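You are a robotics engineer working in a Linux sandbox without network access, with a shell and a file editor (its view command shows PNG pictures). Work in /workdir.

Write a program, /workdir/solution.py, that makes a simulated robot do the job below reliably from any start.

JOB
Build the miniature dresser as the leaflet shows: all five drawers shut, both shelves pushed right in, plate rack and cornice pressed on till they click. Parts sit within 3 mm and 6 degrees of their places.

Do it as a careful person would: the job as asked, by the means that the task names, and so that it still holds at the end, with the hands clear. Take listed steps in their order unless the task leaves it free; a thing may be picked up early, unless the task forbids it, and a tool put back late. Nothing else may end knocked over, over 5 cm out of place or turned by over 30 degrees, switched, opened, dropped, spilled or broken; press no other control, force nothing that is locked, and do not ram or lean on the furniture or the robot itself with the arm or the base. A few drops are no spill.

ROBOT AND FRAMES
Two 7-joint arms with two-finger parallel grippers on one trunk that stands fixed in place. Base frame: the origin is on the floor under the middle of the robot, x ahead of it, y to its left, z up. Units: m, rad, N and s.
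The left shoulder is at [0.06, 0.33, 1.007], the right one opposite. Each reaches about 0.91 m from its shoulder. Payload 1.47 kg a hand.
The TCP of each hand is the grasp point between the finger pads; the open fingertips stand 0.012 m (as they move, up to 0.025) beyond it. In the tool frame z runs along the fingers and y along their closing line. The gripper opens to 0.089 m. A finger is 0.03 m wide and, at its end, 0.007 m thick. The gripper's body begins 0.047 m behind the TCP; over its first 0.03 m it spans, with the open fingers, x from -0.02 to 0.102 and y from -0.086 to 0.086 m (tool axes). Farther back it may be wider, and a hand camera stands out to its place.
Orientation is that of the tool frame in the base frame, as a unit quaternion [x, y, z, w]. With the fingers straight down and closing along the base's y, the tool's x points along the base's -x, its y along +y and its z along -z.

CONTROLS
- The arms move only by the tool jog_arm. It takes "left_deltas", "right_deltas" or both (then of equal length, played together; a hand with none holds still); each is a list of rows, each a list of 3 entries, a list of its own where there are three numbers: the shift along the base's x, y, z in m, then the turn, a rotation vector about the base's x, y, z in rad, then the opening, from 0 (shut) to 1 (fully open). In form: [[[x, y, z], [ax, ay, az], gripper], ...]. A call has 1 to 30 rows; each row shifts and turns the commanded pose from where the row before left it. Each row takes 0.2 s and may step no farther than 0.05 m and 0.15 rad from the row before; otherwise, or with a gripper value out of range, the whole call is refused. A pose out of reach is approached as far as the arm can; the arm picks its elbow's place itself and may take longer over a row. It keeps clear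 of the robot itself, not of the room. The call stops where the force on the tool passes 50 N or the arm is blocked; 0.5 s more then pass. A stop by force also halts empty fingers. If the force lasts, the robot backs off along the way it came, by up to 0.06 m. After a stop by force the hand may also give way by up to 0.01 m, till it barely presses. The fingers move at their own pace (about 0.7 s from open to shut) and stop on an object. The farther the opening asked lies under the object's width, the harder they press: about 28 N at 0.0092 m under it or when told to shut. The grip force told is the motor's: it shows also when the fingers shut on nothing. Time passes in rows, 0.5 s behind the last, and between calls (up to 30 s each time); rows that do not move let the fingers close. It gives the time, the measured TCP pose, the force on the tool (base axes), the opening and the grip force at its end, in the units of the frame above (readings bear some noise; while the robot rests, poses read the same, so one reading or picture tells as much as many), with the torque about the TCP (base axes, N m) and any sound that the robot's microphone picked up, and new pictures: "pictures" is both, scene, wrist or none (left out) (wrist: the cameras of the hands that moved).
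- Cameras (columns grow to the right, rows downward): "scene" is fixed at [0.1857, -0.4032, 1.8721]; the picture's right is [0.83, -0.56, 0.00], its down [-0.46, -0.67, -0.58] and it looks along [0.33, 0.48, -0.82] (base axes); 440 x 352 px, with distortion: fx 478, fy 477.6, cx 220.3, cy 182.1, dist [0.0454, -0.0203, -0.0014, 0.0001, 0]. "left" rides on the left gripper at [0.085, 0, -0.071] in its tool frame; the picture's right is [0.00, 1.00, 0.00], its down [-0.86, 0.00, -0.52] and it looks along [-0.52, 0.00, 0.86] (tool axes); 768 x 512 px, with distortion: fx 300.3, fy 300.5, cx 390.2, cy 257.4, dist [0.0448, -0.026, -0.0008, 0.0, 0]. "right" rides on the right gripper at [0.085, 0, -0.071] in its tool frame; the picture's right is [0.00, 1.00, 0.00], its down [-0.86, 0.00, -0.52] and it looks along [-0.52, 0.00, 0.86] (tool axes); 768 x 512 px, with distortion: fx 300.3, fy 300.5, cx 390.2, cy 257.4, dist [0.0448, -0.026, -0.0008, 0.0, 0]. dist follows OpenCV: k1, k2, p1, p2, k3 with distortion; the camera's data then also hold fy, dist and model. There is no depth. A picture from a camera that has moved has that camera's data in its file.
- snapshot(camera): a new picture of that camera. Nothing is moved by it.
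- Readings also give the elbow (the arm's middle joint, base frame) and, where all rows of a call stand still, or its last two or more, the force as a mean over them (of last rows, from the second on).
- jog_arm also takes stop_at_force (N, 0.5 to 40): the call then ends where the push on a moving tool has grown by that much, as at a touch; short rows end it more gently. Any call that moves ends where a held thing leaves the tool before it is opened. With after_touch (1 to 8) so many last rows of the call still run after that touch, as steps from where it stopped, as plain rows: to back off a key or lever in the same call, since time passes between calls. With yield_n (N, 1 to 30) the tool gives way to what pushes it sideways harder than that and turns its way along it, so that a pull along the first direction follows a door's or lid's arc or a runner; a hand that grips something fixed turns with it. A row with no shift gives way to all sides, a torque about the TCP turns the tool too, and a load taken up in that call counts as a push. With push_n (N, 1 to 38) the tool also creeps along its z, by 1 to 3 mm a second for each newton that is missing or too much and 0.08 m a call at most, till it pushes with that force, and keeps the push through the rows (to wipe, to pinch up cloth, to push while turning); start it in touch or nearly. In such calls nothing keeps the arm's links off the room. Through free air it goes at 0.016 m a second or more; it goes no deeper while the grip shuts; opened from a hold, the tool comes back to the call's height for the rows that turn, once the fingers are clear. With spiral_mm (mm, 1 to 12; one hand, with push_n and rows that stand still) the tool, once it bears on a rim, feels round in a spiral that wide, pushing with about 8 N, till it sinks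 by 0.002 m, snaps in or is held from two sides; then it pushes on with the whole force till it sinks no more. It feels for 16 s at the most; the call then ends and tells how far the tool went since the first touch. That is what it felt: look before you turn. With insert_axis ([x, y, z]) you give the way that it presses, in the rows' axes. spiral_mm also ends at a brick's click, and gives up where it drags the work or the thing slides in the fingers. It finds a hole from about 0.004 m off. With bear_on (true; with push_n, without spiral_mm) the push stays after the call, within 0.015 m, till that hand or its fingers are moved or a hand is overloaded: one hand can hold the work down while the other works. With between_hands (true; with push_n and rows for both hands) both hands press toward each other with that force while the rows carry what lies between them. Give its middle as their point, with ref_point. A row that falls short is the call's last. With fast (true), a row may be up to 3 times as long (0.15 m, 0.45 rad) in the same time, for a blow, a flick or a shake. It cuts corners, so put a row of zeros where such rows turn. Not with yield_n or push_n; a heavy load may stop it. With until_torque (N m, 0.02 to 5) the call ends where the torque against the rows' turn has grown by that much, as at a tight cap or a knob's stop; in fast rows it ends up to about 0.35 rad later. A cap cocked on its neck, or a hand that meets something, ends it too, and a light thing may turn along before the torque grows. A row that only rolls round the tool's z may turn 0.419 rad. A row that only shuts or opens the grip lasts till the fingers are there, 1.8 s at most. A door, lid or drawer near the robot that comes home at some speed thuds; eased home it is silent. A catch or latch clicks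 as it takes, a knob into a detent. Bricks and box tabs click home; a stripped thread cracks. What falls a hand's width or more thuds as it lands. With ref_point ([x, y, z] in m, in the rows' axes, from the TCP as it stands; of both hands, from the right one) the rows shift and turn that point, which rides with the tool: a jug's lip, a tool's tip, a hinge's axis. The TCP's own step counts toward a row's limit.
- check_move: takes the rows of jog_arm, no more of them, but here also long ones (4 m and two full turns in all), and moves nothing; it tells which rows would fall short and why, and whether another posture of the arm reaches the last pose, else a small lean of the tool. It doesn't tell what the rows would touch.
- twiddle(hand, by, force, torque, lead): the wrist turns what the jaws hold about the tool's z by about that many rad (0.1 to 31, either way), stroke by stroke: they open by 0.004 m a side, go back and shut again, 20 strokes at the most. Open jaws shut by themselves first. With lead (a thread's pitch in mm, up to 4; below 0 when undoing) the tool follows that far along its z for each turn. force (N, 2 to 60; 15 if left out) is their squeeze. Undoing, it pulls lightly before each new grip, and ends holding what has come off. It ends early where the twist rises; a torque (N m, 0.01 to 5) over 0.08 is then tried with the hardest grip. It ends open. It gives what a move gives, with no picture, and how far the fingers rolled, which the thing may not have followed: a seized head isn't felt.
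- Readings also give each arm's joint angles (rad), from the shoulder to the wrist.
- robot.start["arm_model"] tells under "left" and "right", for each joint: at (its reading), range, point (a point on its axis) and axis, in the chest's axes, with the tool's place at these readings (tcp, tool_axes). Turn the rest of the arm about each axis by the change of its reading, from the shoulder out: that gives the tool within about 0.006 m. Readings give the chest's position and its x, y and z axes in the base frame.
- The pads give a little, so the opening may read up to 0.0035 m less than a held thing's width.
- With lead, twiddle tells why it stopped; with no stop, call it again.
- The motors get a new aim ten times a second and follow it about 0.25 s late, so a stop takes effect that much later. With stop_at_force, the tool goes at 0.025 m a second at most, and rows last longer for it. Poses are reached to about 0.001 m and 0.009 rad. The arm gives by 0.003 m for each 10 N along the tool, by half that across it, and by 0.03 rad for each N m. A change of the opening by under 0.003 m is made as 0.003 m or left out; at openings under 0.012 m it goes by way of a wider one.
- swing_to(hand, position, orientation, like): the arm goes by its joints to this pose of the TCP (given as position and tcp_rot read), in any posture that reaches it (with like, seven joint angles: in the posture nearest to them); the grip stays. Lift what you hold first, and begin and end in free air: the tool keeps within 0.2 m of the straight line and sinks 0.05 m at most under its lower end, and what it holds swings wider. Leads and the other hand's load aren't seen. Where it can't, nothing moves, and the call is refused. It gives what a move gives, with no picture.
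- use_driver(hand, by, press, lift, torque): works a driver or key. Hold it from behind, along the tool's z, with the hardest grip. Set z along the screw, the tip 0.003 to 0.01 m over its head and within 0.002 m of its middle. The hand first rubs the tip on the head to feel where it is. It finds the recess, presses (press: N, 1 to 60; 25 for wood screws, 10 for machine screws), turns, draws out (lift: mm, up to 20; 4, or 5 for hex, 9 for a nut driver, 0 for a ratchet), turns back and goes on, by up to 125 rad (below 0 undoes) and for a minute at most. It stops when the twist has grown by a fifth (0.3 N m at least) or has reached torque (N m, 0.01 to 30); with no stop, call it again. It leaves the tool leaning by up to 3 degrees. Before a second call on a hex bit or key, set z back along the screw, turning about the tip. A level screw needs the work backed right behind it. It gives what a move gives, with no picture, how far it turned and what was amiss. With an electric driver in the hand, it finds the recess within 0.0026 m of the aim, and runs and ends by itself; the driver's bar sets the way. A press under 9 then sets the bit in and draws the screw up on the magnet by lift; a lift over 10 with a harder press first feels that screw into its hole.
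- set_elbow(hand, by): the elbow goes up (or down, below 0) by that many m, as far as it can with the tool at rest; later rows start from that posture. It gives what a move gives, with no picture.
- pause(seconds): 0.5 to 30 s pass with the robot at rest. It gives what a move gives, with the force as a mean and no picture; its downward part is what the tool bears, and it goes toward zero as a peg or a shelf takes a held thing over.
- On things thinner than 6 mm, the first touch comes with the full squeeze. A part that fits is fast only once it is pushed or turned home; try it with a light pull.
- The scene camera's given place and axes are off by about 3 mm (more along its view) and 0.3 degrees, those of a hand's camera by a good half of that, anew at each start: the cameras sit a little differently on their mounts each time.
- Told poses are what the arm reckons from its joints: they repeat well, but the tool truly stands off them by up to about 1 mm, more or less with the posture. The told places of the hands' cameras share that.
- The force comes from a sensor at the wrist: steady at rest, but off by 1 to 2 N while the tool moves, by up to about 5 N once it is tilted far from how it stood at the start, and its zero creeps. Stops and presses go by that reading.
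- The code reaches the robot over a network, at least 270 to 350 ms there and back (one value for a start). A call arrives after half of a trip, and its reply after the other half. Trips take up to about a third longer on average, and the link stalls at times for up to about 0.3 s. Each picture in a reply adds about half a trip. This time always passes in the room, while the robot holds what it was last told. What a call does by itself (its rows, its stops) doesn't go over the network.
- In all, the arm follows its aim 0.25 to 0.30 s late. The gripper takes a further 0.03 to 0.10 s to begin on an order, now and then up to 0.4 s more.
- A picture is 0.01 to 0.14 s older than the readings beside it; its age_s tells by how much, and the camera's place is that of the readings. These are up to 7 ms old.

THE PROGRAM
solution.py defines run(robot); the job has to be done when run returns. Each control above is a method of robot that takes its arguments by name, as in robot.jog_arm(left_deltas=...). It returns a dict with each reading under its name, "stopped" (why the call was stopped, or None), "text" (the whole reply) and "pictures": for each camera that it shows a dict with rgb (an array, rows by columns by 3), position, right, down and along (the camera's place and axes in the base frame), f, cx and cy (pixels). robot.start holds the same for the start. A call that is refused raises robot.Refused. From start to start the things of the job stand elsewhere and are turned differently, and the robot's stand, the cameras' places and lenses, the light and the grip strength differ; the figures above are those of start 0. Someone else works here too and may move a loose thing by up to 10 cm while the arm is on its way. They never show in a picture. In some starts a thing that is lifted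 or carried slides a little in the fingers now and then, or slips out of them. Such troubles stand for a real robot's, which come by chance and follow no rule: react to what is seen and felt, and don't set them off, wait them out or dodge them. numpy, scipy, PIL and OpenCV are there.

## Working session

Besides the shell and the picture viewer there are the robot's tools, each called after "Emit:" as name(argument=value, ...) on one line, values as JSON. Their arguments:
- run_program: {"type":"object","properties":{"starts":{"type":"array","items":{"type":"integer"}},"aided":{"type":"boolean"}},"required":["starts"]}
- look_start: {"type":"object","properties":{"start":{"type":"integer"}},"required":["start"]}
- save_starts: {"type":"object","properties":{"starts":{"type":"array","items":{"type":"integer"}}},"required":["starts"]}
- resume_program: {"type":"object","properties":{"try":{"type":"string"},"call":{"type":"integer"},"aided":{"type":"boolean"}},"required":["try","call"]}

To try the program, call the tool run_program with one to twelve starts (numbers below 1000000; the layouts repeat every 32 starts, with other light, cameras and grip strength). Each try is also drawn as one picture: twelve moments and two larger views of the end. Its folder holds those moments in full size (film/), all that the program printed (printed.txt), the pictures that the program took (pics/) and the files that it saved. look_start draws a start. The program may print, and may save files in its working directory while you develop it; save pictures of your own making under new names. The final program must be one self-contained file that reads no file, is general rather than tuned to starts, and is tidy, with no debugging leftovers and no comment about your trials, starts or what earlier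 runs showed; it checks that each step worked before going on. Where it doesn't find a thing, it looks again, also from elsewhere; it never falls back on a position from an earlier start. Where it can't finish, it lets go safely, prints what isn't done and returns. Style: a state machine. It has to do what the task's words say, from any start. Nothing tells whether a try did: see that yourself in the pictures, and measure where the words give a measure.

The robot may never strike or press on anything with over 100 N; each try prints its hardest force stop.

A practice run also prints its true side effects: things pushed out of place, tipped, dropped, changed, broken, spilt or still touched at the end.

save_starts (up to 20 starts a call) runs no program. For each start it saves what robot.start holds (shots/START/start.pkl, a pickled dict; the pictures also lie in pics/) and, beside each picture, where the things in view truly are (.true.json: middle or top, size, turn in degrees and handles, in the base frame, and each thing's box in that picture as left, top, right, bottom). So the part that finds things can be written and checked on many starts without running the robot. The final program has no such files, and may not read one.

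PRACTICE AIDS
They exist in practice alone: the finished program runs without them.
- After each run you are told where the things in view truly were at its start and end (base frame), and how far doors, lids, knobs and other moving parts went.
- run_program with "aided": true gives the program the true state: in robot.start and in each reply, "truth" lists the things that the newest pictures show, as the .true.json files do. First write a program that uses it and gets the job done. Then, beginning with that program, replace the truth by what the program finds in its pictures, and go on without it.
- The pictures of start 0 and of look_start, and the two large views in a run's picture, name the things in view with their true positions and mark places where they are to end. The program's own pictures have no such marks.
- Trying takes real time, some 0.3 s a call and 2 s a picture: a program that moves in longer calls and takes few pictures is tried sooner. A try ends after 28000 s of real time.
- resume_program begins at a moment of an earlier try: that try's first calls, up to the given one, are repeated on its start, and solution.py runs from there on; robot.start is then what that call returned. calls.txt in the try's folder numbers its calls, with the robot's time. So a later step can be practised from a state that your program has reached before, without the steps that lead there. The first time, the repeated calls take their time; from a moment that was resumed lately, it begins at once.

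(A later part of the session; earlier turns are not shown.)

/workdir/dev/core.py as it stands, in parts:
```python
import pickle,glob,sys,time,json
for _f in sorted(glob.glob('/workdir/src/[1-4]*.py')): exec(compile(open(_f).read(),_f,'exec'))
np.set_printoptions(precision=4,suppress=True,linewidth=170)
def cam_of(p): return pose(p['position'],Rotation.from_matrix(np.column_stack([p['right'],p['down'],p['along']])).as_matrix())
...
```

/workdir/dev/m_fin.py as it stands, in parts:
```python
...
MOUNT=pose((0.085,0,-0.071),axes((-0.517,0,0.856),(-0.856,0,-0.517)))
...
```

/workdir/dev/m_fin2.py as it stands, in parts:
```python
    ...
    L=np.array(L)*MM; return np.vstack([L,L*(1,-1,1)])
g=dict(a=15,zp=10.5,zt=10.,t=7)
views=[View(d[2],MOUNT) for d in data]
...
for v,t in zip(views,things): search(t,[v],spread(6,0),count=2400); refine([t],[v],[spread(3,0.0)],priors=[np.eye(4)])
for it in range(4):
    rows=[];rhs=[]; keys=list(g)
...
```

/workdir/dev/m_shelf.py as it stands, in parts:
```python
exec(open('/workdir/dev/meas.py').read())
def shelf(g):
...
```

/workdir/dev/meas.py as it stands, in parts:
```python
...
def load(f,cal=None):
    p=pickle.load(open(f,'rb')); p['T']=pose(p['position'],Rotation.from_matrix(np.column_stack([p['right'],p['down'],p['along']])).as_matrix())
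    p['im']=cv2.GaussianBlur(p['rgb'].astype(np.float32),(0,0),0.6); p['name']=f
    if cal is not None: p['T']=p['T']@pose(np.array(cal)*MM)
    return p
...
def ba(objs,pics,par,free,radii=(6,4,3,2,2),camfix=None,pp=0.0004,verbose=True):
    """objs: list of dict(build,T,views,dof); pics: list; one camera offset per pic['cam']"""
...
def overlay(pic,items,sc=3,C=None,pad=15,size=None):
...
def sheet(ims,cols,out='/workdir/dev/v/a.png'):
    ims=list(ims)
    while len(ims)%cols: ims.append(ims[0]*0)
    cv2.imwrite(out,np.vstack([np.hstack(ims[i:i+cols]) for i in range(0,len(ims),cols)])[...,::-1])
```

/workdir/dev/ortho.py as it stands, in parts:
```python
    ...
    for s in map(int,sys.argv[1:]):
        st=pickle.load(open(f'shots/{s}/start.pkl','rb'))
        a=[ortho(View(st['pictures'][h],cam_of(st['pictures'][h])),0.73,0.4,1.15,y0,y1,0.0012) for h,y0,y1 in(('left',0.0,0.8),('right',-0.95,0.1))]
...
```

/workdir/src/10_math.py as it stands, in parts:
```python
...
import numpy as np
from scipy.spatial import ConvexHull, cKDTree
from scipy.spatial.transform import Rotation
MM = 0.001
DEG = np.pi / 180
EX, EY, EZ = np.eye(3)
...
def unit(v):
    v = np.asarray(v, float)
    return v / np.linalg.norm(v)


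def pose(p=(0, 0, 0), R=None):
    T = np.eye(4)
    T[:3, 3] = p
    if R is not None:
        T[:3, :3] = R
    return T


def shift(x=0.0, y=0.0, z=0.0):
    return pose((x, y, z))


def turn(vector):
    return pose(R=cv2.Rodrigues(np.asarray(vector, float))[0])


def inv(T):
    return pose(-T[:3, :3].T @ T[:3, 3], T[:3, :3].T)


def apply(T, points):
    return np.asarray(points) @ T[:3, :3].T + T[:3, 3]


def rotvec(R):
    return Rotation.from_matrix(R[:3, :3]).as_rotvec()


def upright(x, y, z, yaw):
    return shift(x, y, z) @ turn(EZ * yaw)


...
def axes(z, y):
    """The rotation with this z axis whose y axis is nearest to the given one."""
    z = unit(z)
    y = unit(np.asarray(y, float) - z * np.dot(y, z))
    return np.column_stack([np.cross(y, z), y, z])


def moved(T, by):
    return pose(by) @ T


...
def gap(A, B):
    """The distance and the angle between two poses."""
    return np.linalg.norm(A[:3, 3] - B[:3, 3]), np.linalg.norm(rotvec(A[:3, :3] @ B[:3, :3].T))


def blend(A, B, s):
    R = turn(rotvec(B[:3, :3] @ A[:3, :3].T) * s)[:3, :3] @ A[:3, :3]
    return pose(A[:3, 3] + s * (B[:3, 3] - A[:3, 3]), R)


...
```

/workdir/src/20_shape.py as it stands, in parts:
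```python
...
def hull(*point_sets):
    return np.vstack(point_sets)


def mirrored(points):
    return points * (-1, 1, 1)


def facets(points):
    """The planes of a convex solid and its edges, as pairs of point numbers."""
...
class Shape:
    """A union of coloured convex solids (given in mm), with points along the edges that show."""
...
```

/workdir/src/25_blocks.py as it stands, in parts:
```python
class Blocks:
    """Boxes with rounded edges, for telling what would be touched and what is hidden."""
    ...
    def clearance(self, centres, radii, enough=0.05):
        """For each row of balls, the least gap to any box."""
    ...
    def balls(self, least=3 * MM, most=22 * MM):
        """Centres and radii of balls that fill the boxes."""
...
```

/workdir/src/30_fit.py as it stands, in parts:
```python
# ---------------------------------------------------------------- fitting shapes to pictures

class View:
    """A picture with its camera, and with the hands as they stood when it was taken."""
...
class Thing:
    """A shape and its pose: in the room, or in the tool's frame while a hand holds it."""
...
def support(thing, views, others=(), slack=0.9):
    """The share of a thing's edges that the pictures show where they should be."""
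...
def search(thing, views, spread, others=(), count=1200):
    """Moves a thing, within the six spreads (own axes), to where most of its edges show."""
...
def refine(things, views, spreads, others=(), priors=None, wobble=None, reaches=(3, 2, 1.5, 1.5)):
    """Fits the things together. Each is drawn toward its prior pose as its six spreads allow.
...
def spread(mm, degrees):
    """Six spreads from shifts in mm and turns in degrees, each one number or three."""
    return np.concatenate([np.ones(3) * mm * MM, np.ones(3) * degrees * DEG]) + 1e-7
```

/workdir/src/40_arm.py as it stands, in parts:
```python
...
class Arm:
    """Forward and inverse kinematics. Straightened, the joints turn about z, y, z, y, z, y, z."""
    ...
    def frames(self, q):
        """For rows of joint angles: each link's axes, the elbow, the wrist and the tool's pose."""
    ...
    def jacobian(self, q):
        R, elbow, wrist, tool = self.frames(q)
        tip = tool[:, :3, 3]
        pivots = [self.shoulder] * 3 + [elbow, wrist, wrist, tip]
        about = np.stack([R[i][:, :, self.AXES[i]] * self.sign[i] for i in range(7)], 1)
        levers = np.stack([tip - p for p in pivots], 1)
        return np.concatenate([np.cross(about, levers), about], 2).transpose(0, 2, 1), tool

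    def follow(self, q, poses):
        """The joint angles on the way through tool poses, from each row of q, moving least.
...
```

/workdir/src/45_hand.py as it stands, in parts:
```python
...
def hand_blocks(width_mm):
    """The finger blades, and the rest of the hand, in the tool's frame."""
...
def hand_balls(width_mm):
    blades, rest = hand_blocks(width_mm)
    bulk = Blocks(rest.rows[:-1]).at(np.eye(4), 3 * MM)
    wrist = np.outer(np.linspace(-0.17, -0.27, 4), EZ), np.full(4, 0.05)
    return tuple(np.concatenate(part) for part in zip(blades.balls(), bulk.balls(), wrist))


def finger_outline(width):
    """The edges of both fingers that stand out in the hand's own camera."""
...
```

View /workdir/dev/v/a.png

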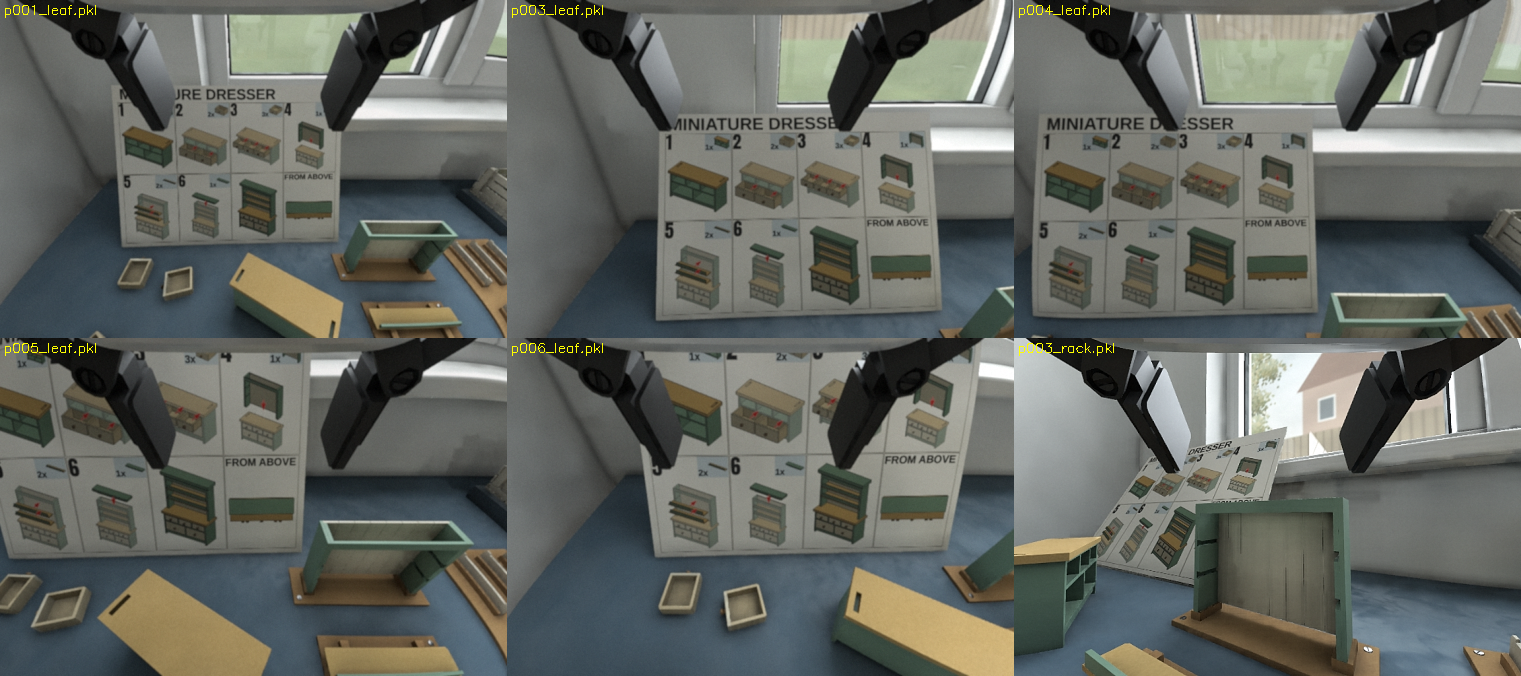

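```bash
cd /workdir && cat > dev/m_room.py <<'E'
exec(open('/workdir/dev/meas.py').read())
fs=[sorted(glob.glob(f'runs/004_start0/p00{i}*.pkl'))[0] for i in (1,3,4,5,6)]+['runs/006_start0/p003_rack.pkl']
P=[load(f) for f in fs]
def ray(p,u,v):
    uv=np.array([[[767-u/0.66,511-v/0.66]]]); K=np.array([[p['f'],0,p['cx']],[0,p['fy'],p['cy']],[0,0,1]]); n=cv2.undistortPoints(uv,K,p['dist'])[0,0]
    return p['T'][:3,3],unit(p['T'][:3,:3]@[*n,1])
def tri(obs):
    A=0;b=0
    for i,u,v in obs:
        o,d=ray(P[i],u,v); M=np.eye(3)-np.outer(d,d); A=A+M; b=b+M@o
    return np.linalg.solve(A,b)
print('TL',tri([(0,111,85),(1,152,114),(2,26,113)]),'TR',tri([(1,423,113),(2,299,114),(5,272,90)]))
print('BL',tri([(0,122,246),(1,149,319),(2,18,315),(4,148,218)]),'BR',tri([(0,339,241),(1,434,309),(2,303,312),(4,441,212)]))
def bench(g):
    s=[(box(0,g['D'],-g['W'],0,-28,0),'blue')]
    for k in 'abcd': s.append((box(g[k+'0'],g[k+'1'],g[k+'2'],g[k+'3'],0,4.5),'tan'))
    return s
par=dict(D=520,W=1310,a0=96,a1=199.5,a2=-682.5,a3=-558.5,b0=236,b1=284,b2=-700.5,b3=-540.5,c0=94,c1=318,c2=-870,c3=-755,d0=133,d1=270,d2=-1088,d3=-908)
objs=[];pics=[]
off={0:(0,0),3:(.05,0),1:(0,-.1),19:(0,-.1),5:(0,-.05)}
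import json
src=open('/workdir/dev/m_fin2.py').read().split("for it in range")[0]; g0=dict(globals()); exec(src.replace("dict(a=15,zp=10.5,zt=10.,t=7)","dict(a=14.3,zp=10.25,zt=11.,t=7.1)"),g0)
for s,(dx,dy) in off.items():
    st=pickle.load(open(f'shots/{s}/start.pkl','rb'))
    for k,h in enumerate(('left','right')):
        p=dict(st['pictures'][h]); p['T']=cam_of(p)@inv(MOUNT)@inv(g0['things'][2*s+k].T)@MOUNT; p['im']=cv2.GaussianBlur(p['rgb'].astype(np.float32),(0,0),0.6); p['cam']=f'{h}{s}'; p['vmax']=500; pics.append(p)
    objs.append(dict(build=bench,T=upright(0.48+dx,0.555+dy,0.73,0),views=[len(pics)-2,len(pics)-1],z=0.73))
par,cam=ba(objs,pics,par,list(par),radii=(4,3,2,2))
sheet([overlay(pics[i],[(Shape(bench(par),6),objs[i//2]['T'])],size=(760,500)) for i in (0,1,3,7)],2)
E
python3 dev/m_room.py | grep -v '^left\|^right'
```

```text
TL [0.9348 0.4164 0.9946] TR [ 0.9383 -0.0046  0.9937]
BL [0.7814 0.4093 0.7378] BR [ 0.7921 -0.0086  0.7363]
{(300.3, 390.2, (np.float64(0.0448), np.float64(-0.026), np.float64(-0.0008), np.float64(0.0), np.float64(0.0)))}
4 11427 mad 0.254
3 11492 mad 0.241
2 11433 mad 0.232
2 11427 mad 0.23
{'D': 519.94, 'W': 1318.12, 'a0': 97.17, 'a1': 202.54, 'a2': -685.97, 'a3': -562.17, 'b0': 237.24, 'b1': 284.63, 'b2': -703.96, 'b3': -544.42, 'c0': 92.24, 'c1': 316.66, 'c2': -872.78, 'c3': -756.49, 'd0': 131.65, 'd1': 268.53, 'd2': -1089.62, 'd3': -912.63}
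[0.479 0.558 0.73 ] 0.01
[0.5314 0.5582 0.7301] -0.17
[0.4784 0.4585 0.73  ] 0.02
[0.48   0.4591 0.7301] -0.08
[0.4784 0.5078 0.73  ] -0.0
per-view rms [0.04 0.07 0.12 0.16 0.18 0.16]
```

View /workdir/dev/v/a.png

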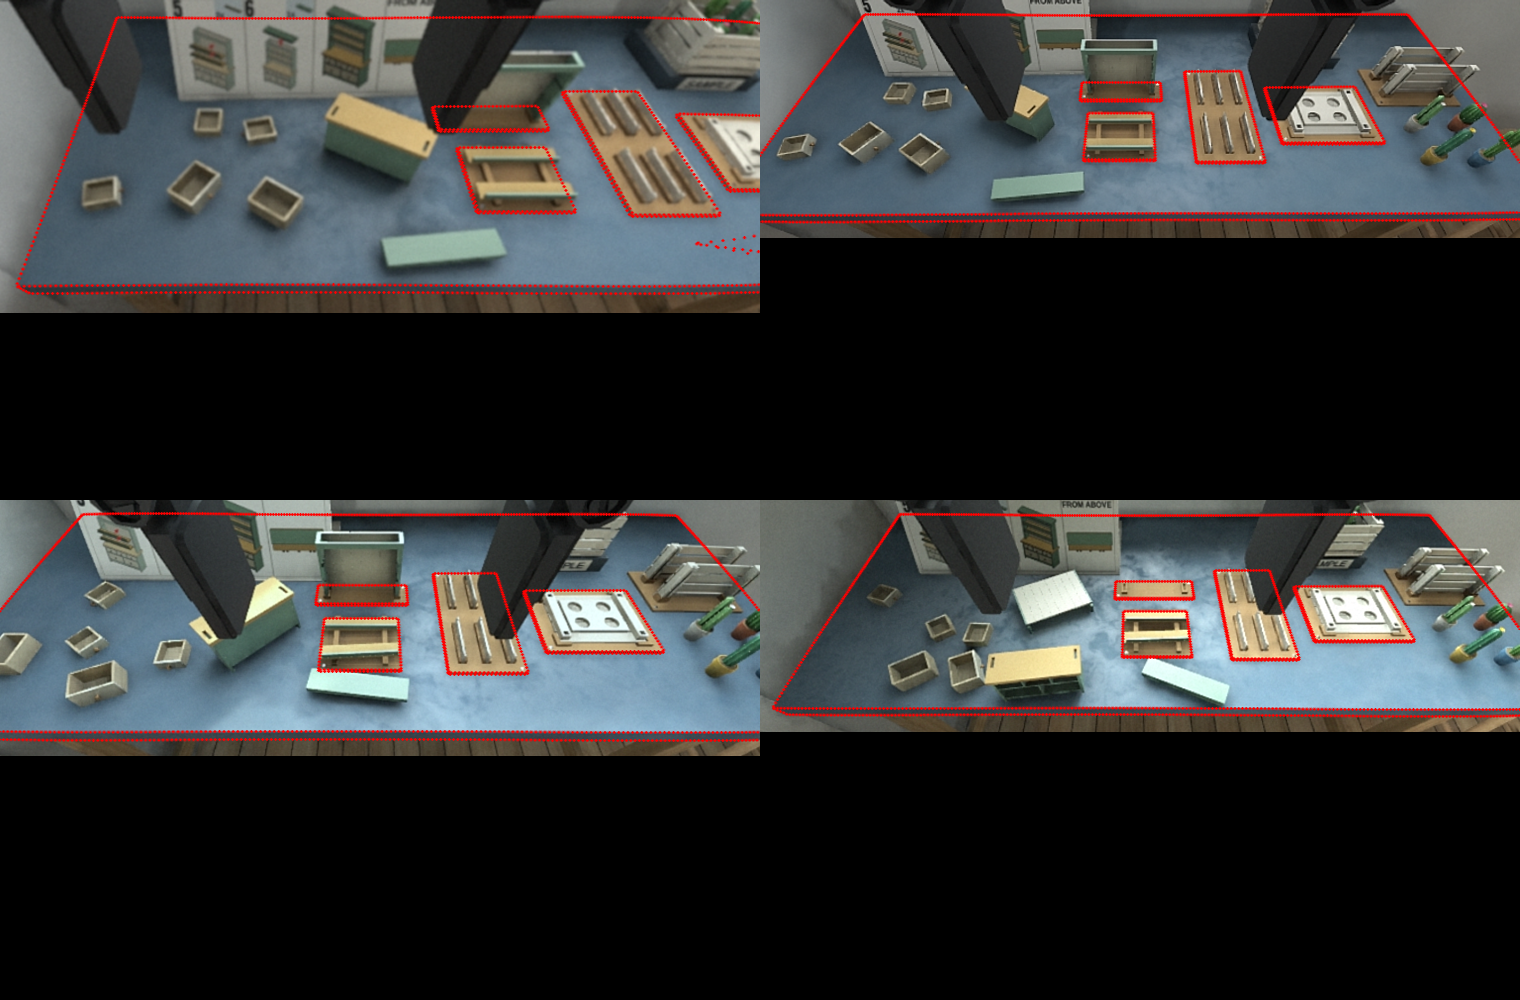

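```bash
cd /workdir && cat > src/48_parts.py <<'E'


# ---------------------------------------------------------------- the parts (mm; x across, front toward -y, z up)

class Kind:
    """A kind of part: its looks, its bulk and the ways in which it can lie."""

    def __init__(self, name, solids, blocks, spacing=2.0):
        self.name, self.shape, self.blocks = name, Shape(solids, spacing), blocks
        self.balls = blocks.balls(4 * MM, 12 * MM)
        volumes = [ConvexHull(solid).volume for solid in self.shape.solids]
        self.weight_point = np.average([solid.mean(0) for solid in self.shape.solids], 0, volumes)
        self.corners = np.vstack(self.shape.solids)
        self.corners = self.corners[ConvexHull(self.corners).vertices]

    def laid(self, down):
        """Its pose on the plane z = 0 with this side down and its middle over the origin."""
        T = pose(R=axes(-np.asarray(down, float), EY if abs(down[1]) < 0.7 else EZ).T)
        middle = apply(T, self.shape.centre)
        return moved(T, (-middle[0], -middle[1], -apply(T, self.corners)[:, 2].min()))

    @functools.cached_property
    def rests(self):
        """The poses in which it stays lying, the steadiest first."""
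        found = []
        for plane in facets(self.corners)[0]:
            T = self.laid(plane[:3])
            points, weight = apply(T, self.corners), apply(T, self.weight_point)
            foot = ConvexHull(points[points[:, 2] < 0.3 * MM, :2]).equations
            steadiness = -(foot[:, :2] @ weight[:2] + foot[:, 2]).max() / weight[2]
            if steadiness > 0.14 and all(plane[:3] @ other[2, :3] > -0.99 for _, other in found):
                found.append((steadiness, T))
        return [T for _, T in sorted(found, key=lambda item: -item[0])]


def both_sides(*solids):
    return [*solids, *((mirrored(points), colour) for points, colour in solids)]


def make_base():
    green, top = "green", "yellow"
    solids = [(box(-58.8, 58.8, -25.5, 25.5, 64.2, 70), top), (box(-60.1, 60.1, -22.5, 20.5, 11, 14), green),
              (box(-60.1, 60.1, -22.5, 20.5, 41, 44), green), (box(-60.1, 60.1, -22.5, 20.5, 61, 64.2), green),
              (box(-1.5, 1.5, -22.5, 20.5, 14, 41), green), (box(-60.1, 60.1, 20.5, 23.5, 11, 64.2), green),
              (box(-60.1, 60.1, -20.7, -17.7, 4, 11), green)]
    solids += both_sides((box(58.8, 63.3, -25.5, 0.2, 64.2, 70), top), (box(58.8, 63.3, 18.7, 25.5, 64.2, 70), top),
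                         (box(63.3, 68.1, -25.5, 25.5, 64.2, 70), top), (box(60.1, 64, -22.5, 23.5, 0, 64.2), green),
                         (box(19, 22, -22.5, 20.5, 44, 61), green))
    return Kind("base", solids, Blocks.of((-64, 64, -22.5, 23.5, 0, 64), (-68, 68, -25.5, 25.5, 64, 70)))


def make_drawer(name, w, h):
    def ring(radius, y):
        return [(radius * np.cos(a), y, h / 2 + radius * np.sin(a)) for a in np.arange(4) * np.pi / 2 + np.pi / 4]
    solids = [(box(-w, w, 0, 3.2, 0, h), "beige"), (box(3.1 - w, w - 3.1, 3.2, 39.3, 0, 2.5), "beige"),
              (hull(box(-w, w, 39.3, 39.3, 0, h), box(1.3 - w, w - 1.3, 42.4, 42.4, 1.2, h - 1.3)), "beige"),
              *both_sides((box(w - 3.1, w, 3.2, 39.3, 0, h), "beige")), (hull(ring(2.9, -2.8), ring(2.9, -6.2)), "brown")]
    blocks = Blocks.of((-w, w, 0, 3.2, 0, h), (-w, w, 39.3, 42.4, 0, h), (-w, 3.1 - w, 0, 42.4, 0, h),
                       (w - 3.1, w, 0, 42.4, 0, h), (-w, w, 0, 42.4, 0, 2.5), (-2.5, 2.5, -6.3, 0, h / 2 - 2.5, h / 2 + 2.5))
    return Kind(name, solids, blocks, 1.5)


def make_rack():
    def runner(z0, z1, flare0, flare1):
        return hull(box(58, 61, -14, -14, z0 + flare0, z1 - flare1), box(58, 61, -11.6, 11, z0, z1)), "green"
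    solids = [(box(-61, 61, 11, 14, 0, 96), "white"), (box(-58, 58, -14, -11, 87, 96), "green")]
    solids += both_sides((box(61, 64, -14, 14, 0, 96), "green"), runner(0, 30.1, 0, 1.1), runner(33.8, 58.1, 1.1, 1.1),
                         runner(61.8, 96, 1.1, 0), (hull(box(59, 63, -9, 9, -4, 0), box(60.2, 61.8, -7.8, 7.8, -6, -6)), "green"))
    blocks = Blocks.of((-64, -58, -14, 14, 0, 96), (58, 64, -14, 14, 0, 96), (-61, 61, 11, 14, 0, 96),
                       (-58, 58, -14, -11, 87, 96), (-63, -59, -9, 9, -6, 0), (59, 63, -9, 9, -6, 0))
    return Kind("plate rack", solids, blocks)


def make_shelf():
    solids = [(hull(box(-60.6, 60.6, 0, 22, 0, 3.1), box(-59.6, 59.6, 24.3, 24.3, 0, 3.1)), "yellow"),
              (box(-57, 57, 0, 3, 3.1, 11), "green")]
    return Kind("shelf", solids, Blocks.of((-60.6, 60.6, 0, 24.3, 0, 3.1), (-57, 57, 0, 3, 0, 11)), 1.5)


def make_cornice():
    solids = [(hull(box(-65, 65, -15, 14, 0, 0), box(-70, 70, -20, 14, 5, 13)), "green"),
              (hull(box(-57.7, 57.7, -10.7, 10.7, -4, 0), box(-56.5, 56.5, -9.5, 9.5, -6, -6)), "tan")]
    return Kind("cornice", solids, Blocks.of((-70, 70, -20, 14, 0, 13), (-57.7, 57.7, -10.7, 10.7, -6, 0)))


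BASE, RACK, SHELF, CORNICE = make_base(), make_rack(), make_shelf(), make_cornice()
WIDE, SMALL = make_drawer("wide drawer", 28.85, 26.1), make_drawer("small drawer", 18.6, 16.15)

# The table with the holders that are screwed to it, from the front left corner of its top.
BENCH = Kind("table", [(box(0, 520, -1320, 0, -28, 0), "blue"), (box(96, 201, -688, -564, 0, 4.5), "tan"),
                       (box(236, 284, -705.5, -545.5, 0, 4.5), "tan"), (box(91, 316, -874.5, -758, 0, 4.5), "tan"),
                       (box(131, 268, -1091, -914, 0, 4.5), "tan")], Blocks.of((0, 520, -1320, 0, -100, 0)), 8.0)
HOLDERS = Blocks.of((96, 201, -688, -564, 0, 4.5), (102, 194, -668, -660, 0, 13), (102, 194, -592, -584, 0, 13),
                    (236, 284, -705.5, -545.5, 0, 4.5), (246, 274, -692.5, -680.5, 0, 12), (246, 274, -570.5, -558.5, 0, 12),
                    (91, 316, -874.5, -758, 0, 4.5))
# The other kit, the walls, the window sill and the door's lever.
SURROUNDINGS = Blocks.of((102, 305, -860, -772, 0, 26), (131, 268, -1091, -914, 0, 30), (315, 470, -1095, -900, 0, 150),
                         (60, 330, -1320, -1110, 0, 130), (-1000, 600, 22, 200, -730, 1500), (535, 700, -1500, 100, -730, 1500),
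                         (490, 600, -1500, -100, 110, 200), (-190, -70, -30, 50, 255, 325))
LEAFLET = Kind("leaflet", [(apply(turn(-30 * DEG * EX), box(-210, 210, 0, 1, 3, 300)), "white")],
               Blocks.of((-211, 211, -1, 12, 0, 302)).at(turn(-30 * DEG * EX)) + Blocks.of((-211, 211, 10, 170, 0, 6)), 6.0)
LEAFLET_NEAR = upright(0.305, -0.356, 0, -90 * DEG)
STAND = Blocks.of((-200, 170, -470, 470, 600, 745))
TABLE_TOP = 0.73
E
cat > src/60_rig.py <<'E'


# ---------------------------------------------------------------- the robot

class Trouble(Exception):
    """A step didn't go as it should."""


class Hand:
    """One arm with its gripper and its camera, as last read."""

    RADII = np.array([0.08, 0.1, 0.07, 0.07, 0.09, 0.065, 0.06, 0.06, 0.06, 0.075, 0.06])

    def __init__(self, name, start):
        self.name, self.arm = name, Arm(start["arm_model"][name], start["chest position"])
        self.asked, self.mount = OPEN, MOUNT
        self.read(start)

    def read(self, reply):
        name = self.name
        if name + "_position" in reply:
            self.T = pose(reply[name + "_position"], Rotation.from_quat(reply[name + "_tcp_rot"]).as_matrix())
            self.q, self.width = np.array(reply[name + "_joint angles"]), reply[name + "_gripper_width"]
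            self.force = np.array(reply.get(name + "_mean force", reply[name + "_ft_force"]))

    def links(self, q):
        """For rows of joint angles: the centres of the balls that cover the arm, and the tool's poses."""
        arm = self.arm
        R, elbow, wrist, tool = arm.frames(q)
        shoulder = np.broadcast_to(arm.shoulder, elbow.shape)
        return np.stack([shoulder - 0.15 * EZ, shoulder, *(shoulder + R[2] @ (arm.upper * (0, 0, s)) for s in (0.4, 0.7)), elbow,
                         *(elbow + R[3] @ (arm.fore * (x, 0, s)) for x, s in ((0.8, 0.22), (1, 0.42), (1, 0.6), (1, 0.8))),
                         wrist, wrist + R[5] @ (arm.hand * (0.6, 0, 0))], 1), tool

    def blocks(self, q=None, width=None):
        """The arm and the hand as an obstacle, as they stand or in the given posture."""
        centres, tool = self.links(self.q if q is None else q)
        blades, rest = hand_blocks(round((self.width if width is None else width) / MM))
        return (blades + rest).at(self.T if q is None else tool[0]) + Blocks(
            (pose(centre), (0, 0, 0), radius) for centre, radius in zip(centres[0], self.RADII))

    def screens(self):
        """What of the arm and the hand can hide things."""
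        centres = self.links(self.q)[0][0]
        blades, rest = hand_blocks(round(self.width / MM))
        rods = [Blocks.rod(centres[a], centres[b], 0.05) for a, b in ((1, 4), (5, 9), (9, 10))]
        return sum(rods, (blades + rest).at(self.T, 0.8 * MM))


class Rig:
    """Talks to the robot and keeps its readings."""

    def __init__(self, robot):
        self.robot = robot
        self.left, self.right = self.hands = Hand("left", robot.start), Hand("right", robot.start)
        self.reply = robot.start

    def other(self, hand):
        return self.right if hand is self.left else self.left

    def call(self, control, **arguments):
        try:
            self.reply = getattr(self.robot, control)(**arguments)
        except self.robot.Refused as refusal:
            raise Trouble(f"the robot refused a move ({refusal})") from None
        for hand in self.hands:
            hand.read(self.reply)
        return self.reply.get("stopped")

    def rows(self, hand, rows, **options):
        """Plays rows of a shift and a turn. Tells why the robot stopped short, if it did."""
        rows = [[list(map(float, step)), list(map(float, spin_by)), min(1.0, float(hand.asked / OPEN))] for step, spin_by in rows]
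        for start in range(0, len(rows), 30):
            stopped = self.call("jog_arm", **{hand.name + "_deltas": rows[start:start + 30]}, **options)
            if stopped:
                return stopped
        return None

    def jog(self, hand, poses, pace=0.015, **options):
        """Moves the tool straight from pose to pose, and lets it come to rest."""
        rows, last = [], hand.T
        for T in poses:
            step, spin_by = T[:3, 3] - last[:3, 3], rotvec(T @ inv(last))
            count = int(np.ceil(max(np.linalg.norm(step) / pace, np.linalg.norm(spin_by) / min(0.13, 10 * pace), 1e-3)))
            rows += [(step / count, spin_by / count)] * count
            last = T
        return self.rows(hand, rows + [(np.zeros(3), np.zeros(3))], **options)

    def grip(self, hand, width):
        hand.asked = min(OPEN, width)
        return self.rows(hand, [(np.zeros(3), np.zeros(3))] * 2)

    def swing(self, hand, q, T=None):
        T = hand.arm.tool(q) if T is None else T
        return self.call("swing_to", hand=hand.name, position=T[:3, 3].tolist(),
                         orientation=Rotation.from_matrix(T[:3, :3]).as_quat().tolist(), like=q.tolist())

    def view_of(self, picture, hand=None):
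        told = pose(picture["position"], Rotation.from_matrix(
            np.column_stack([picture["right"], picture["down"], picture["along"]])).as_matrix())
        tools = {each.name: each.T for each in self.hands}
        if hand:
            tools[hand.name] = hand.T = told @ inv(MOUNT)
        screens = self.left.screens() + self.right.screens()
        return View(picture, hand.T @ hand.mount if hand else told, tools, screens)

    def snap(self, hand):
        self.call("snapshot", camera=hand.name)
        return self.view_of(self.reply["pictures"][hand.name], hand)

    def calibrate(self, hand, picture):
        """Finds where the camera truly sits from where it shows the fingers. Tells whether it did."""
        fingers, view = Thing(finger_outline(hand.width), np.eye(4)), View(picture, MOUNT)
        search(fingers, [view], spread(7, 0), count=3000)
        refine([fingers], [view], [spread(3, 0)], priors=[np.eye(4)])
        hand.mount = inv(fingers.T) @ MOUNT
        return support(fingers, [view]) > 0.6
E
cat > src/65_plan.py <<'E'


# ---------------------------------------------------------------- postures and ways

JOINT_WEIGHTS = np.array([1.2, 1.5, 1.0, 1.0, 0.6, 0.6, 0.4])


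def between(poses, step=0.02, angle=0.15):
    """The poses, with more put in on the straight ways between them."""
    found = [poses[0]]
    for A, B in zip(poses, poses[1:]):
        count = int(np.ceil(max(*np.divide(gap(A, B), (step, angle)), 1e-3)))
        found += [blend(A, B, (i + 1) / count) for i in range(count)]
    return np.array(found)


def joint_distance(a, b):
    return np.linalg.norm((a - b) * JOINT_WEIGHTS, axis=-1)


def placed(poses, points):
    """The points at each of the poses."""
    return points @ poses[:, :3, :3].transpose(0, 2, 1) + poses[:, None, :3, 3]


class Planner:
    """Finds postures and free ways for one hand, opened so far and with this load, among obstacles."""

    HAND = np.array([(0, 0, -0.02), (0, 0, -0.1), (0.09, 0, -0.085)]), np.array([0.05, 0.06, 0.035])

    def __init__(self, hand, obstacles, width, load=None):
        self.hand, self.arm, self.obstacles, self.load = hand, hand.arm, obstacles, load
        self.centres, self.radii = hand_balls(round(width / MM))
        if load:
            self.centres = np.vstack([self.centres, apply(load.T, load.kind.balls[0])])
            self.radii = np.concatenate([self.radii, load.kind.balls[1]])

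    def hand_gap(self, poses, enough=0.03):
        return self.obstacles.clearance(placed(np.asarray(poses), self.centres), self.radii, enough)

    def arm_gap(self, q):
        centres, tools = self.hand.links(q)
        radii = self.hand.RADII
        own = np.linalg.norm(placed(tools, self.HAND[0])[:, :, None] - centres[:, None, :9], axis=3) - radii[:9] - self.HAND[1][:, None]
        folded = np.linalg.norm(centres[:, 8:, None] - centres[:, None, :3], axis=3) - radii[:3] - radii[8:, None]
        return np.min([self.obstacles.clearance(centres[:, 2:], radii[2:]), own.min((1, 2)) + 0.005, folded.min((1, 2))], 0)

    def postures(self, poses, starts=None):
        """The postures at the first pose from which the tool can be led through the others.

        Gives each at the first pose and at the last, with a cost that grows near limits and obstacles.
        """
        q = self.arm.postures(poses[0], 4 * DEG) if starts is None else np.atleast_2d(starts)
        q = q[self.arm.slack(q) > 0.06]
        q = q[self.arm_gap(q) > 0] if len(q) else q
        if not len(q):
            return q, q, np.zeros(0)
        track, ok = self.arm.follow(q, between(poses, 0.04, 0.25))
        flat = track.reshape(-1, 7)
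        J = self.arm.jacobian(flat)[0] * np.array([3, 3, 3, 1, 1, 1])[:, None]
        slack, room, agility = (values.reshape(len(q), -1).min(1) for values in (
            self.arm.slack(flat), self.arm_gap(flat), np.linalg.svd(J, compute_uv=False)[:, -1]))
        ok &= (slack > 0.06) & (room > 0) & (agility > 0.04)
        cost = 7 * np.maximum(0, 0.4 - slack) + 40 * np.maximum(0, 0.04 - room) + 10 * np.maximum(0, 0.25 - agility)
        return q[ok], track[ok, -1], cost[ok]

    def best(self, poses, near=None):
        """The best posture at the first pose, the one that it leads to, and its cost; or None."""
        first, last, cost = self.postures(poses)
        if not len(cost):
            return None
        cost = cost + 0.6 * joint_distance(first, self.hand.q if near is None else near)
        return first[cost.argmin()], last[cost.argmin()], cost.min()

    def route(self, goal, allowed=None):
        """The postures to swing through to the goal, or None. Allowed may rule out some tool poses."""
        ends = np.array([self.hand.q, goal])
        hand_margin = np.minimum(0.02, self.hand_gap(self.arm.frames(ends)[3]) - 1 * MM)
        arm_margin = np.minimum(0.015, self.arm_gap(ends) - 2 * MM)

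        def clear(q):
            tools = self.arm.frames(q)[3]
            away = np.maximum(0, joint_distance(q[:, None], ends) - 0.1)
            good = (self.arm.slack(q) > min(0.03, self.arm.slack(ends).min() - 0.01))
            good &= self.arm_gap(q) > np.minimum(0.015, (arm_margin + 0.03 * away).min(1))
            if allowed:
                good &= allowed(tools) | (away.min(1) == 0)
            if good.any():
                good[good] = self.hand_gap(tools[good]) > np.minimum(0.02, (hand_margin + 0.04 * away[good]).min(1))
            return good

        def free(a, b):
            line = np.linspace(a, b, int(joint_distance(a, b) / 0.025) + 3)
            return clear(line[2::5]).all() and clear(line).all()

        random, nodes, known = np.random.default_rng(1), ends, {}
        for scatter in (0, 0.12, 0.25, 0.5, 0.8, 1.2):
            if scatter:
                along = np.clip(random.uniform(-0.15, 1.15, (250, 1)), 0, 1)
                more = ends[0] + along * (ends[1] - ends[0]) + random.normal(0, scatter, (250, 7)) / JOINT_WEIGHTS * 0.7
                nodes = np.vstack([nodes, more[clear(more)][:50]])
            cost = joint_distance(nodes[:, None], nodes) + 0.3
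            for (a, b), is_free in known.items():
                cost[a, b] = cost[b, a] = cost[a, b] if is_free else 0
            for _ in range(120):
                before = dijkstra(cost, indices=1, return_predecessors=True)[1]
                if before[0] < 0:
                    break
                path = [0]
                while path[-1] != 1:
                    path.append(before[path[-1]])
                for a, b in zip(path, path[1:]):
                    if (a, b) not in known:
                        known[a, b] = known[b, a] = free(nodes[a], nodes[b])
                    if not known[a, b]:
                        cost[a, b] = cost[b, a] = 0
                        break
                else:
                    return [q for a, b in zip(path, path[1:]) for q in self.swings(nodes[a], nodes[b])]
        return None

    def swings(self, a, b):
        """Splits a way so that in each swing the tool keeps near a straight line."""
        places = self.arm.frames(np.linspace(a, b, 13))[3][:, :3, 3]
        stray = np.linalg.norm(places - np.linspace(places[0], places[-1], 13), axis=1).max()
        if stray < 0.1 and places[:, 2].min() > places[(0, -1), 2].min() - 0.025:
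            return [b]
        return self.swings(a, (a + b) / 2) + self.swings((a + b) / 2, b)
E
sed -i 's/^from scipy.spatial import ConvexHull, cKDTree/from scipy.sparse.csgraph import dijkstra\nfrom scipy.spatial import ConvexHull, cKDTree/' src/10_math.py
sed -i "s#src/\[1-4\]\*.py#src/[1-9]*.py#" dev/core.py
python3 - <<'E'
import time; t=time.time()
exec(open('/workdir/dev/core.py').read())
print(time.time()-t)
for k in (BASE,WIDE,SMALL,RACK,SHELF,CORNICE,BENCH,LEAFLET):
    print(k.name,len(k.shape.points),len(k.balls[1]),k.weight_point*1000,[(-T[2,:3]).round(2).tolist() for T in k.rests] if k not in(BENCH,LEAFLET) else '')
st=pickle.load(open('/workdir/shots/0/start.pkl','rb')); h=Hand('left',st); print(h.arm.upper,h.arm.fore,h.arm.hand,h.arm.low,h.arm.high)
E
```

```text
1.520688772201538
base 1472 260 [-0.      2.2981 45.3985] [[-0.0, 1.0, -0.03], [-0.0, -1.0, -0.05], [-0.0, -0.0, 1.0], [-0.0, -0.0, -1.0], [-1.0, -0.0, -0.06], [1.0, -0.0, -0.06]]
wide drawer 552 207 [-0.     20.6931 10.2622] [[-0.0, -0.0, -1.0], [-0.0, -0.0, 1.0], [-0.0, 1.0, -0.0], [1.0, -0.0, -0.0], [-1.0, -0.0, -0.0], [-0.0, -0.87, 0.49]]
small drawer 421 121 [-0.     20.5819  6.1713] [[-0.0, -0.0, -1.0], [-0.0, -0.0, 1.0], [1.0, -0.0, -0.0], [-1.0, -0.0, -0.0], [-0.0, 1.0, -0.0]]
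plate rack 1296 524 [-0.      4.4614 49.4455] [[-0.0, 1.0, -0.0], [-0.0, -1.0, -0.0], [-0.0, -0.0, 1.0], [-1.0, -0.0, -0.0], [1.0, -0.0, -0.0]]
shelf 656 118 [-0.     13.9599  2.8067] [[-0.0, -0.0, -1.0], [-0.0, 0.35, 0.94], [-0.0, -1.0, -0.0]]
cornice 888 132 [-0.     -1.4066  2.832 ] [[-0.0, -0.0, 1.0], [-0.0, -0.0, -1.0], [-0.0, 1.0, -0.0]]
table 1500 12096 [ 258.9867 -662.693   -13.7337] 
leaflet 484 3054 [ -0.      76.183  130.9528] 
[ 0.0525 -0.      0.293 ] [-0.0776  0.      0.3426] [-0.076   0.      0.2468] [-3.0543 -2.0246 -3.0543 -0.0524 -3.0543 -1.6581 -3.0543] [3.0543 2.0595 3.0543 3.1591 3.0543 3.1067 3.0543]
```

```bash
cd /workdir && python3 - <<'E'
s=open('src/48_parts.py').read()
s=s.replace('''    """A kind of part: its looks, its bulk and the ways in which it can lie."""

    def __init__(self, name, solids, blocks, spacing=2.0):
        self.name, self.shape, self.blocks = name, Shape(solids, spacing), blocks
        self.balls = blocks.balls(4 * MM, 12 * MM)
''','''    """A kind of part: its looks, its bulk, the ways in which it can lie and where it can be pinched.

    A pinch is the axis along which the fingers close and the box (mm) that they close on.
    """

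    def __init__(self, name, solids, blocks, pinches=(), spacing=2.0):
        self.name, self.shape, self.blocks, self.pinches = name, Shape(solids, spacing), blocks, pinches
''')
s=s.replace("np.average([solid.mean(0) for solid in self.shape.solids], 0, volumes)","np.average([solid.min(0) + solid.max(0) for solid in self.shape.solids], 0, volumes) / 2")
s=s.replace('''    def laid(self, down):''','''    @functools.cached_property
    def balls(self):
        return self.blocks.balls(4 * MM, 12 * MM)

    @functools.cached_property
    def grips(self):
        return [grip for axis, limits in self.pinches for grip in grips_on(self, axis, np.reshape(limits, (3, 2)) * MM)]

    def laid(self, down):''')
s=s.replace('''def both_sides(*solids):''','''def grips_on(kind, axis, limits):
    """The tool poses, in a part's frame, in which the pads get enough of a pinch and the hand clears the part."""
    closing, (u, v) = np.eye(3)[axis], [i for i in range(3) if i != axis]
    width, middle = np.ptp(limits[axis]), limits.mean(1)
    sizes = np.ptp(limits, axis=1)
    spots = np.tile(middle, (24 * 24, 1))
    spots[:, [u, v]] += (np.array(list(itertools.product(np.arange(24), repeat=2))) - 11.5) / 24 * sizes[[u, v]]
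    most = min(sizes[u], 0.028) * min(sizes[v], 0.028)
    opening = min(OPEN, width + (16 if width > 8 * MM else 10) * MM)
    centres, radii = (np.concatenate(pair) for pair in zip(hand_balls(round(opening / MM)), hand_balls(round(width / MM + 4))))
    grips = []
    for angle in np.arange(24) * 15 * DEG:
        R = axes(np.cos(angle) * np.eye(3)[u] + np.sin(angle) * np.eye(3)[v], closing)
        local = (spots - middle) @ R
        span = np.abs(local[:, 0]).max() + 8 * MM
        for side in np.linspace(-span, span, 2 * int(np.ceil(span / min(0.012, span / 5))) + 1):
            under = np.abs(local[:, 0] - side) < 0.014
            for depth in local[under, 2].min() + np.array([5, 8, 11, 14, 18, 23, 28]) * MM if under.any() else ():
                held = under & (local[:, 2] < depth - 1 * MM) & (local[:, 2] > depth - 0.037)
                share = held.mean() * sizes[u] * sizes[v] / most
                if share > 0.18:
                    lever = np.linalg.norm((spots[held].mean(0) - kind.weight_point)[[u, v]])
                    for flip in (0, np.pi):
                        T = pose(middle + R @ (side, 0, depth - tip(width)), R) @ turn(EZ * flip)
                        grips.append(SimpleNamespace(T=T, width=width, opening=opening, axis=axis, share=min(1, share), lever=lever))
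    poses = np.array([grip.T for grip in grips])
    free = np.min([kind.blocks.clearance(placed(poses @ shift(z=-back), centres), radii, 0.004) for back in (0, 0.02)], 0)
    return [grip for grip, room in zip(grips, free) if room > 1.2 * MM]


def both_sides(*solids):''')
s=s.replace('''Blocks.of((-64, 64, -22.5, 23.5, 0, 64), (-68, 68, -25.5, 25.5, 64, 70)))''','''Blocks.of((-64, 64, -22.5, 23.5, 0, 64), (-68, 68, -25.5, 25.5, 64, 70)),
                [(1, (-35, 35, -25.5, 25.5, 64, 70))])''')
s=s.replace("return Kind(name, solids, blocks, 1.5)","""return Kind(name, solids, blocks, [(0, (-w, w, 0, 39, 0, h)), (1, (-w, w, 0, 42.4, 1, h - 1)), (2, (-w, w, 0, 39, 0, h))], 1.5)""")
s=s.replace('''return Kind("plate rack", solids, blocks)''','''return Kind("plate rack", solids, blocks, [(1, (-50, 50, -14, 14, 87, 96)), (1, (-50, 50, 11, 14, 0, 96)),
                                               (1, (-64, -58, -14, 14, 10, 96)), (1, (58, 64, -14, 14, 10, 96)),
                                               (0, (-64, -58, -14, 11, 10, 80)), (0, (58, 64, -14, 11, 10, 80))])''')
s=s.replace("(-57, 57, 0, 3, 0, 11)), 1.5)","(-57, 57, 0, 3, 0, 11)),\n                [(1, (-59, 59, 0, 24.3, 0, 3.1)), (2, (-57, 57, 0, 3, 0, 11)), (1, (-57, 57, 0, 3, 3.1, 11))], 1.5)")
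s=s.replace("(-57.7, 57.7, -10.7, 10.7, -6, 0)))\n","(-57.7, 57.7, -10.7, 10.7, -6, 0)),\n                [(1, (-60, 60, -20, 14, 5, 13)), (2, (-56, 56, -9.5, 9.5, -6, 13))])\n")
s=s.replace("Blocks.of((0, 520, -1320, 0, -100, 0)), 8.0)","Blocks.of((0, 520, -1320, 0, -100, 0)), spacing=8.0)").replace("0, 6)), 6.0)","0, 6)), spacing=6.0)")
open('src/48_parts.py','w').write(s)
s=open('src/65_plan.py').read()
a=s.index("def placed"); b=s.index("class Planner")
open('src/65_plan.py','w').write(s[:a]+s[b:])
open('src/10_math.py','a').write('\n\n'+s[a:b].rstrip()+'\n')
E
python3 - <<'E'
import time
exec(open('/workdir/dev/core.py').read())
from collections import Counter
for k in (BASE,WIDE,SMALL,RACK,SHELF,CORNICE):
    t=time.time(); print(k.name,len(k.grips),round(time.time()-t,1),Counter((g.axis,round(g.width*1000)) for g in k.grips),[(-T[2,:3]).round(2).tolist() for T in k.rests])
E
```

```text
base 1160 0.8 Counter({(1, 51): 1160}) [[-0.0, 1.0, -0.03], [-0.0, -1.0, -0.05], [-0.0, -0.0, 1.0], [-0.0, -0.0, -1.0], [-1.0, -0.0, -0.06], [1.0, -0.0, -0.06]]
wide drawer 4852 1.6 Counter({(0, 58): 1808, (2, 26): 1800, (1, 42): 1244}) [[-0.0, -0.0, -1.0], [-0.0, -0.0, 1.0], [-0.0, 1.0, -0.0], [1.0, -0.0, -0.0], [-1.0, -0.0, -0.0], [-0.0, -0.87, 0.49]]
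small drawer 4816 1.9 Counter({(0, 37): 2300, (2, 16): 1784, (1, 42): 732}) [[-0.0, -0.0, -1.0], [-0.0, -0.0, 1.0], [1.0, -0.0, -0.0], [-1.0, -0.0, -0.0], [-0.0, 1.0, -0.0]]
plate rack 7048 4.5 Counter({(1, 28): 5372, (1, 3): 912, (0, 6): 764}) [[-0.0, 1.0, -0.0], [-0.0, -1.0, -0.0], [-0.0, -0.0, 1.0]]
shelf 5944 2.5 Counter({(1, 24): 3258, (2, 11): 2624, (1, 3): 62}) [[-0.0, -0.0, -1.0], [-0.0, 0.35, 0.94], [-0.0, -1.0, -0.0]]
cornice 4584 1.3 Counter({(1, 34): 2800, (2, 19): 1784}) [[-0.0, -0.0, 1.0], [-0.0, -0.0, -1.0], [-0.0, 1.0, -0.0], [-0.0, -0.72, -0.69]]
```

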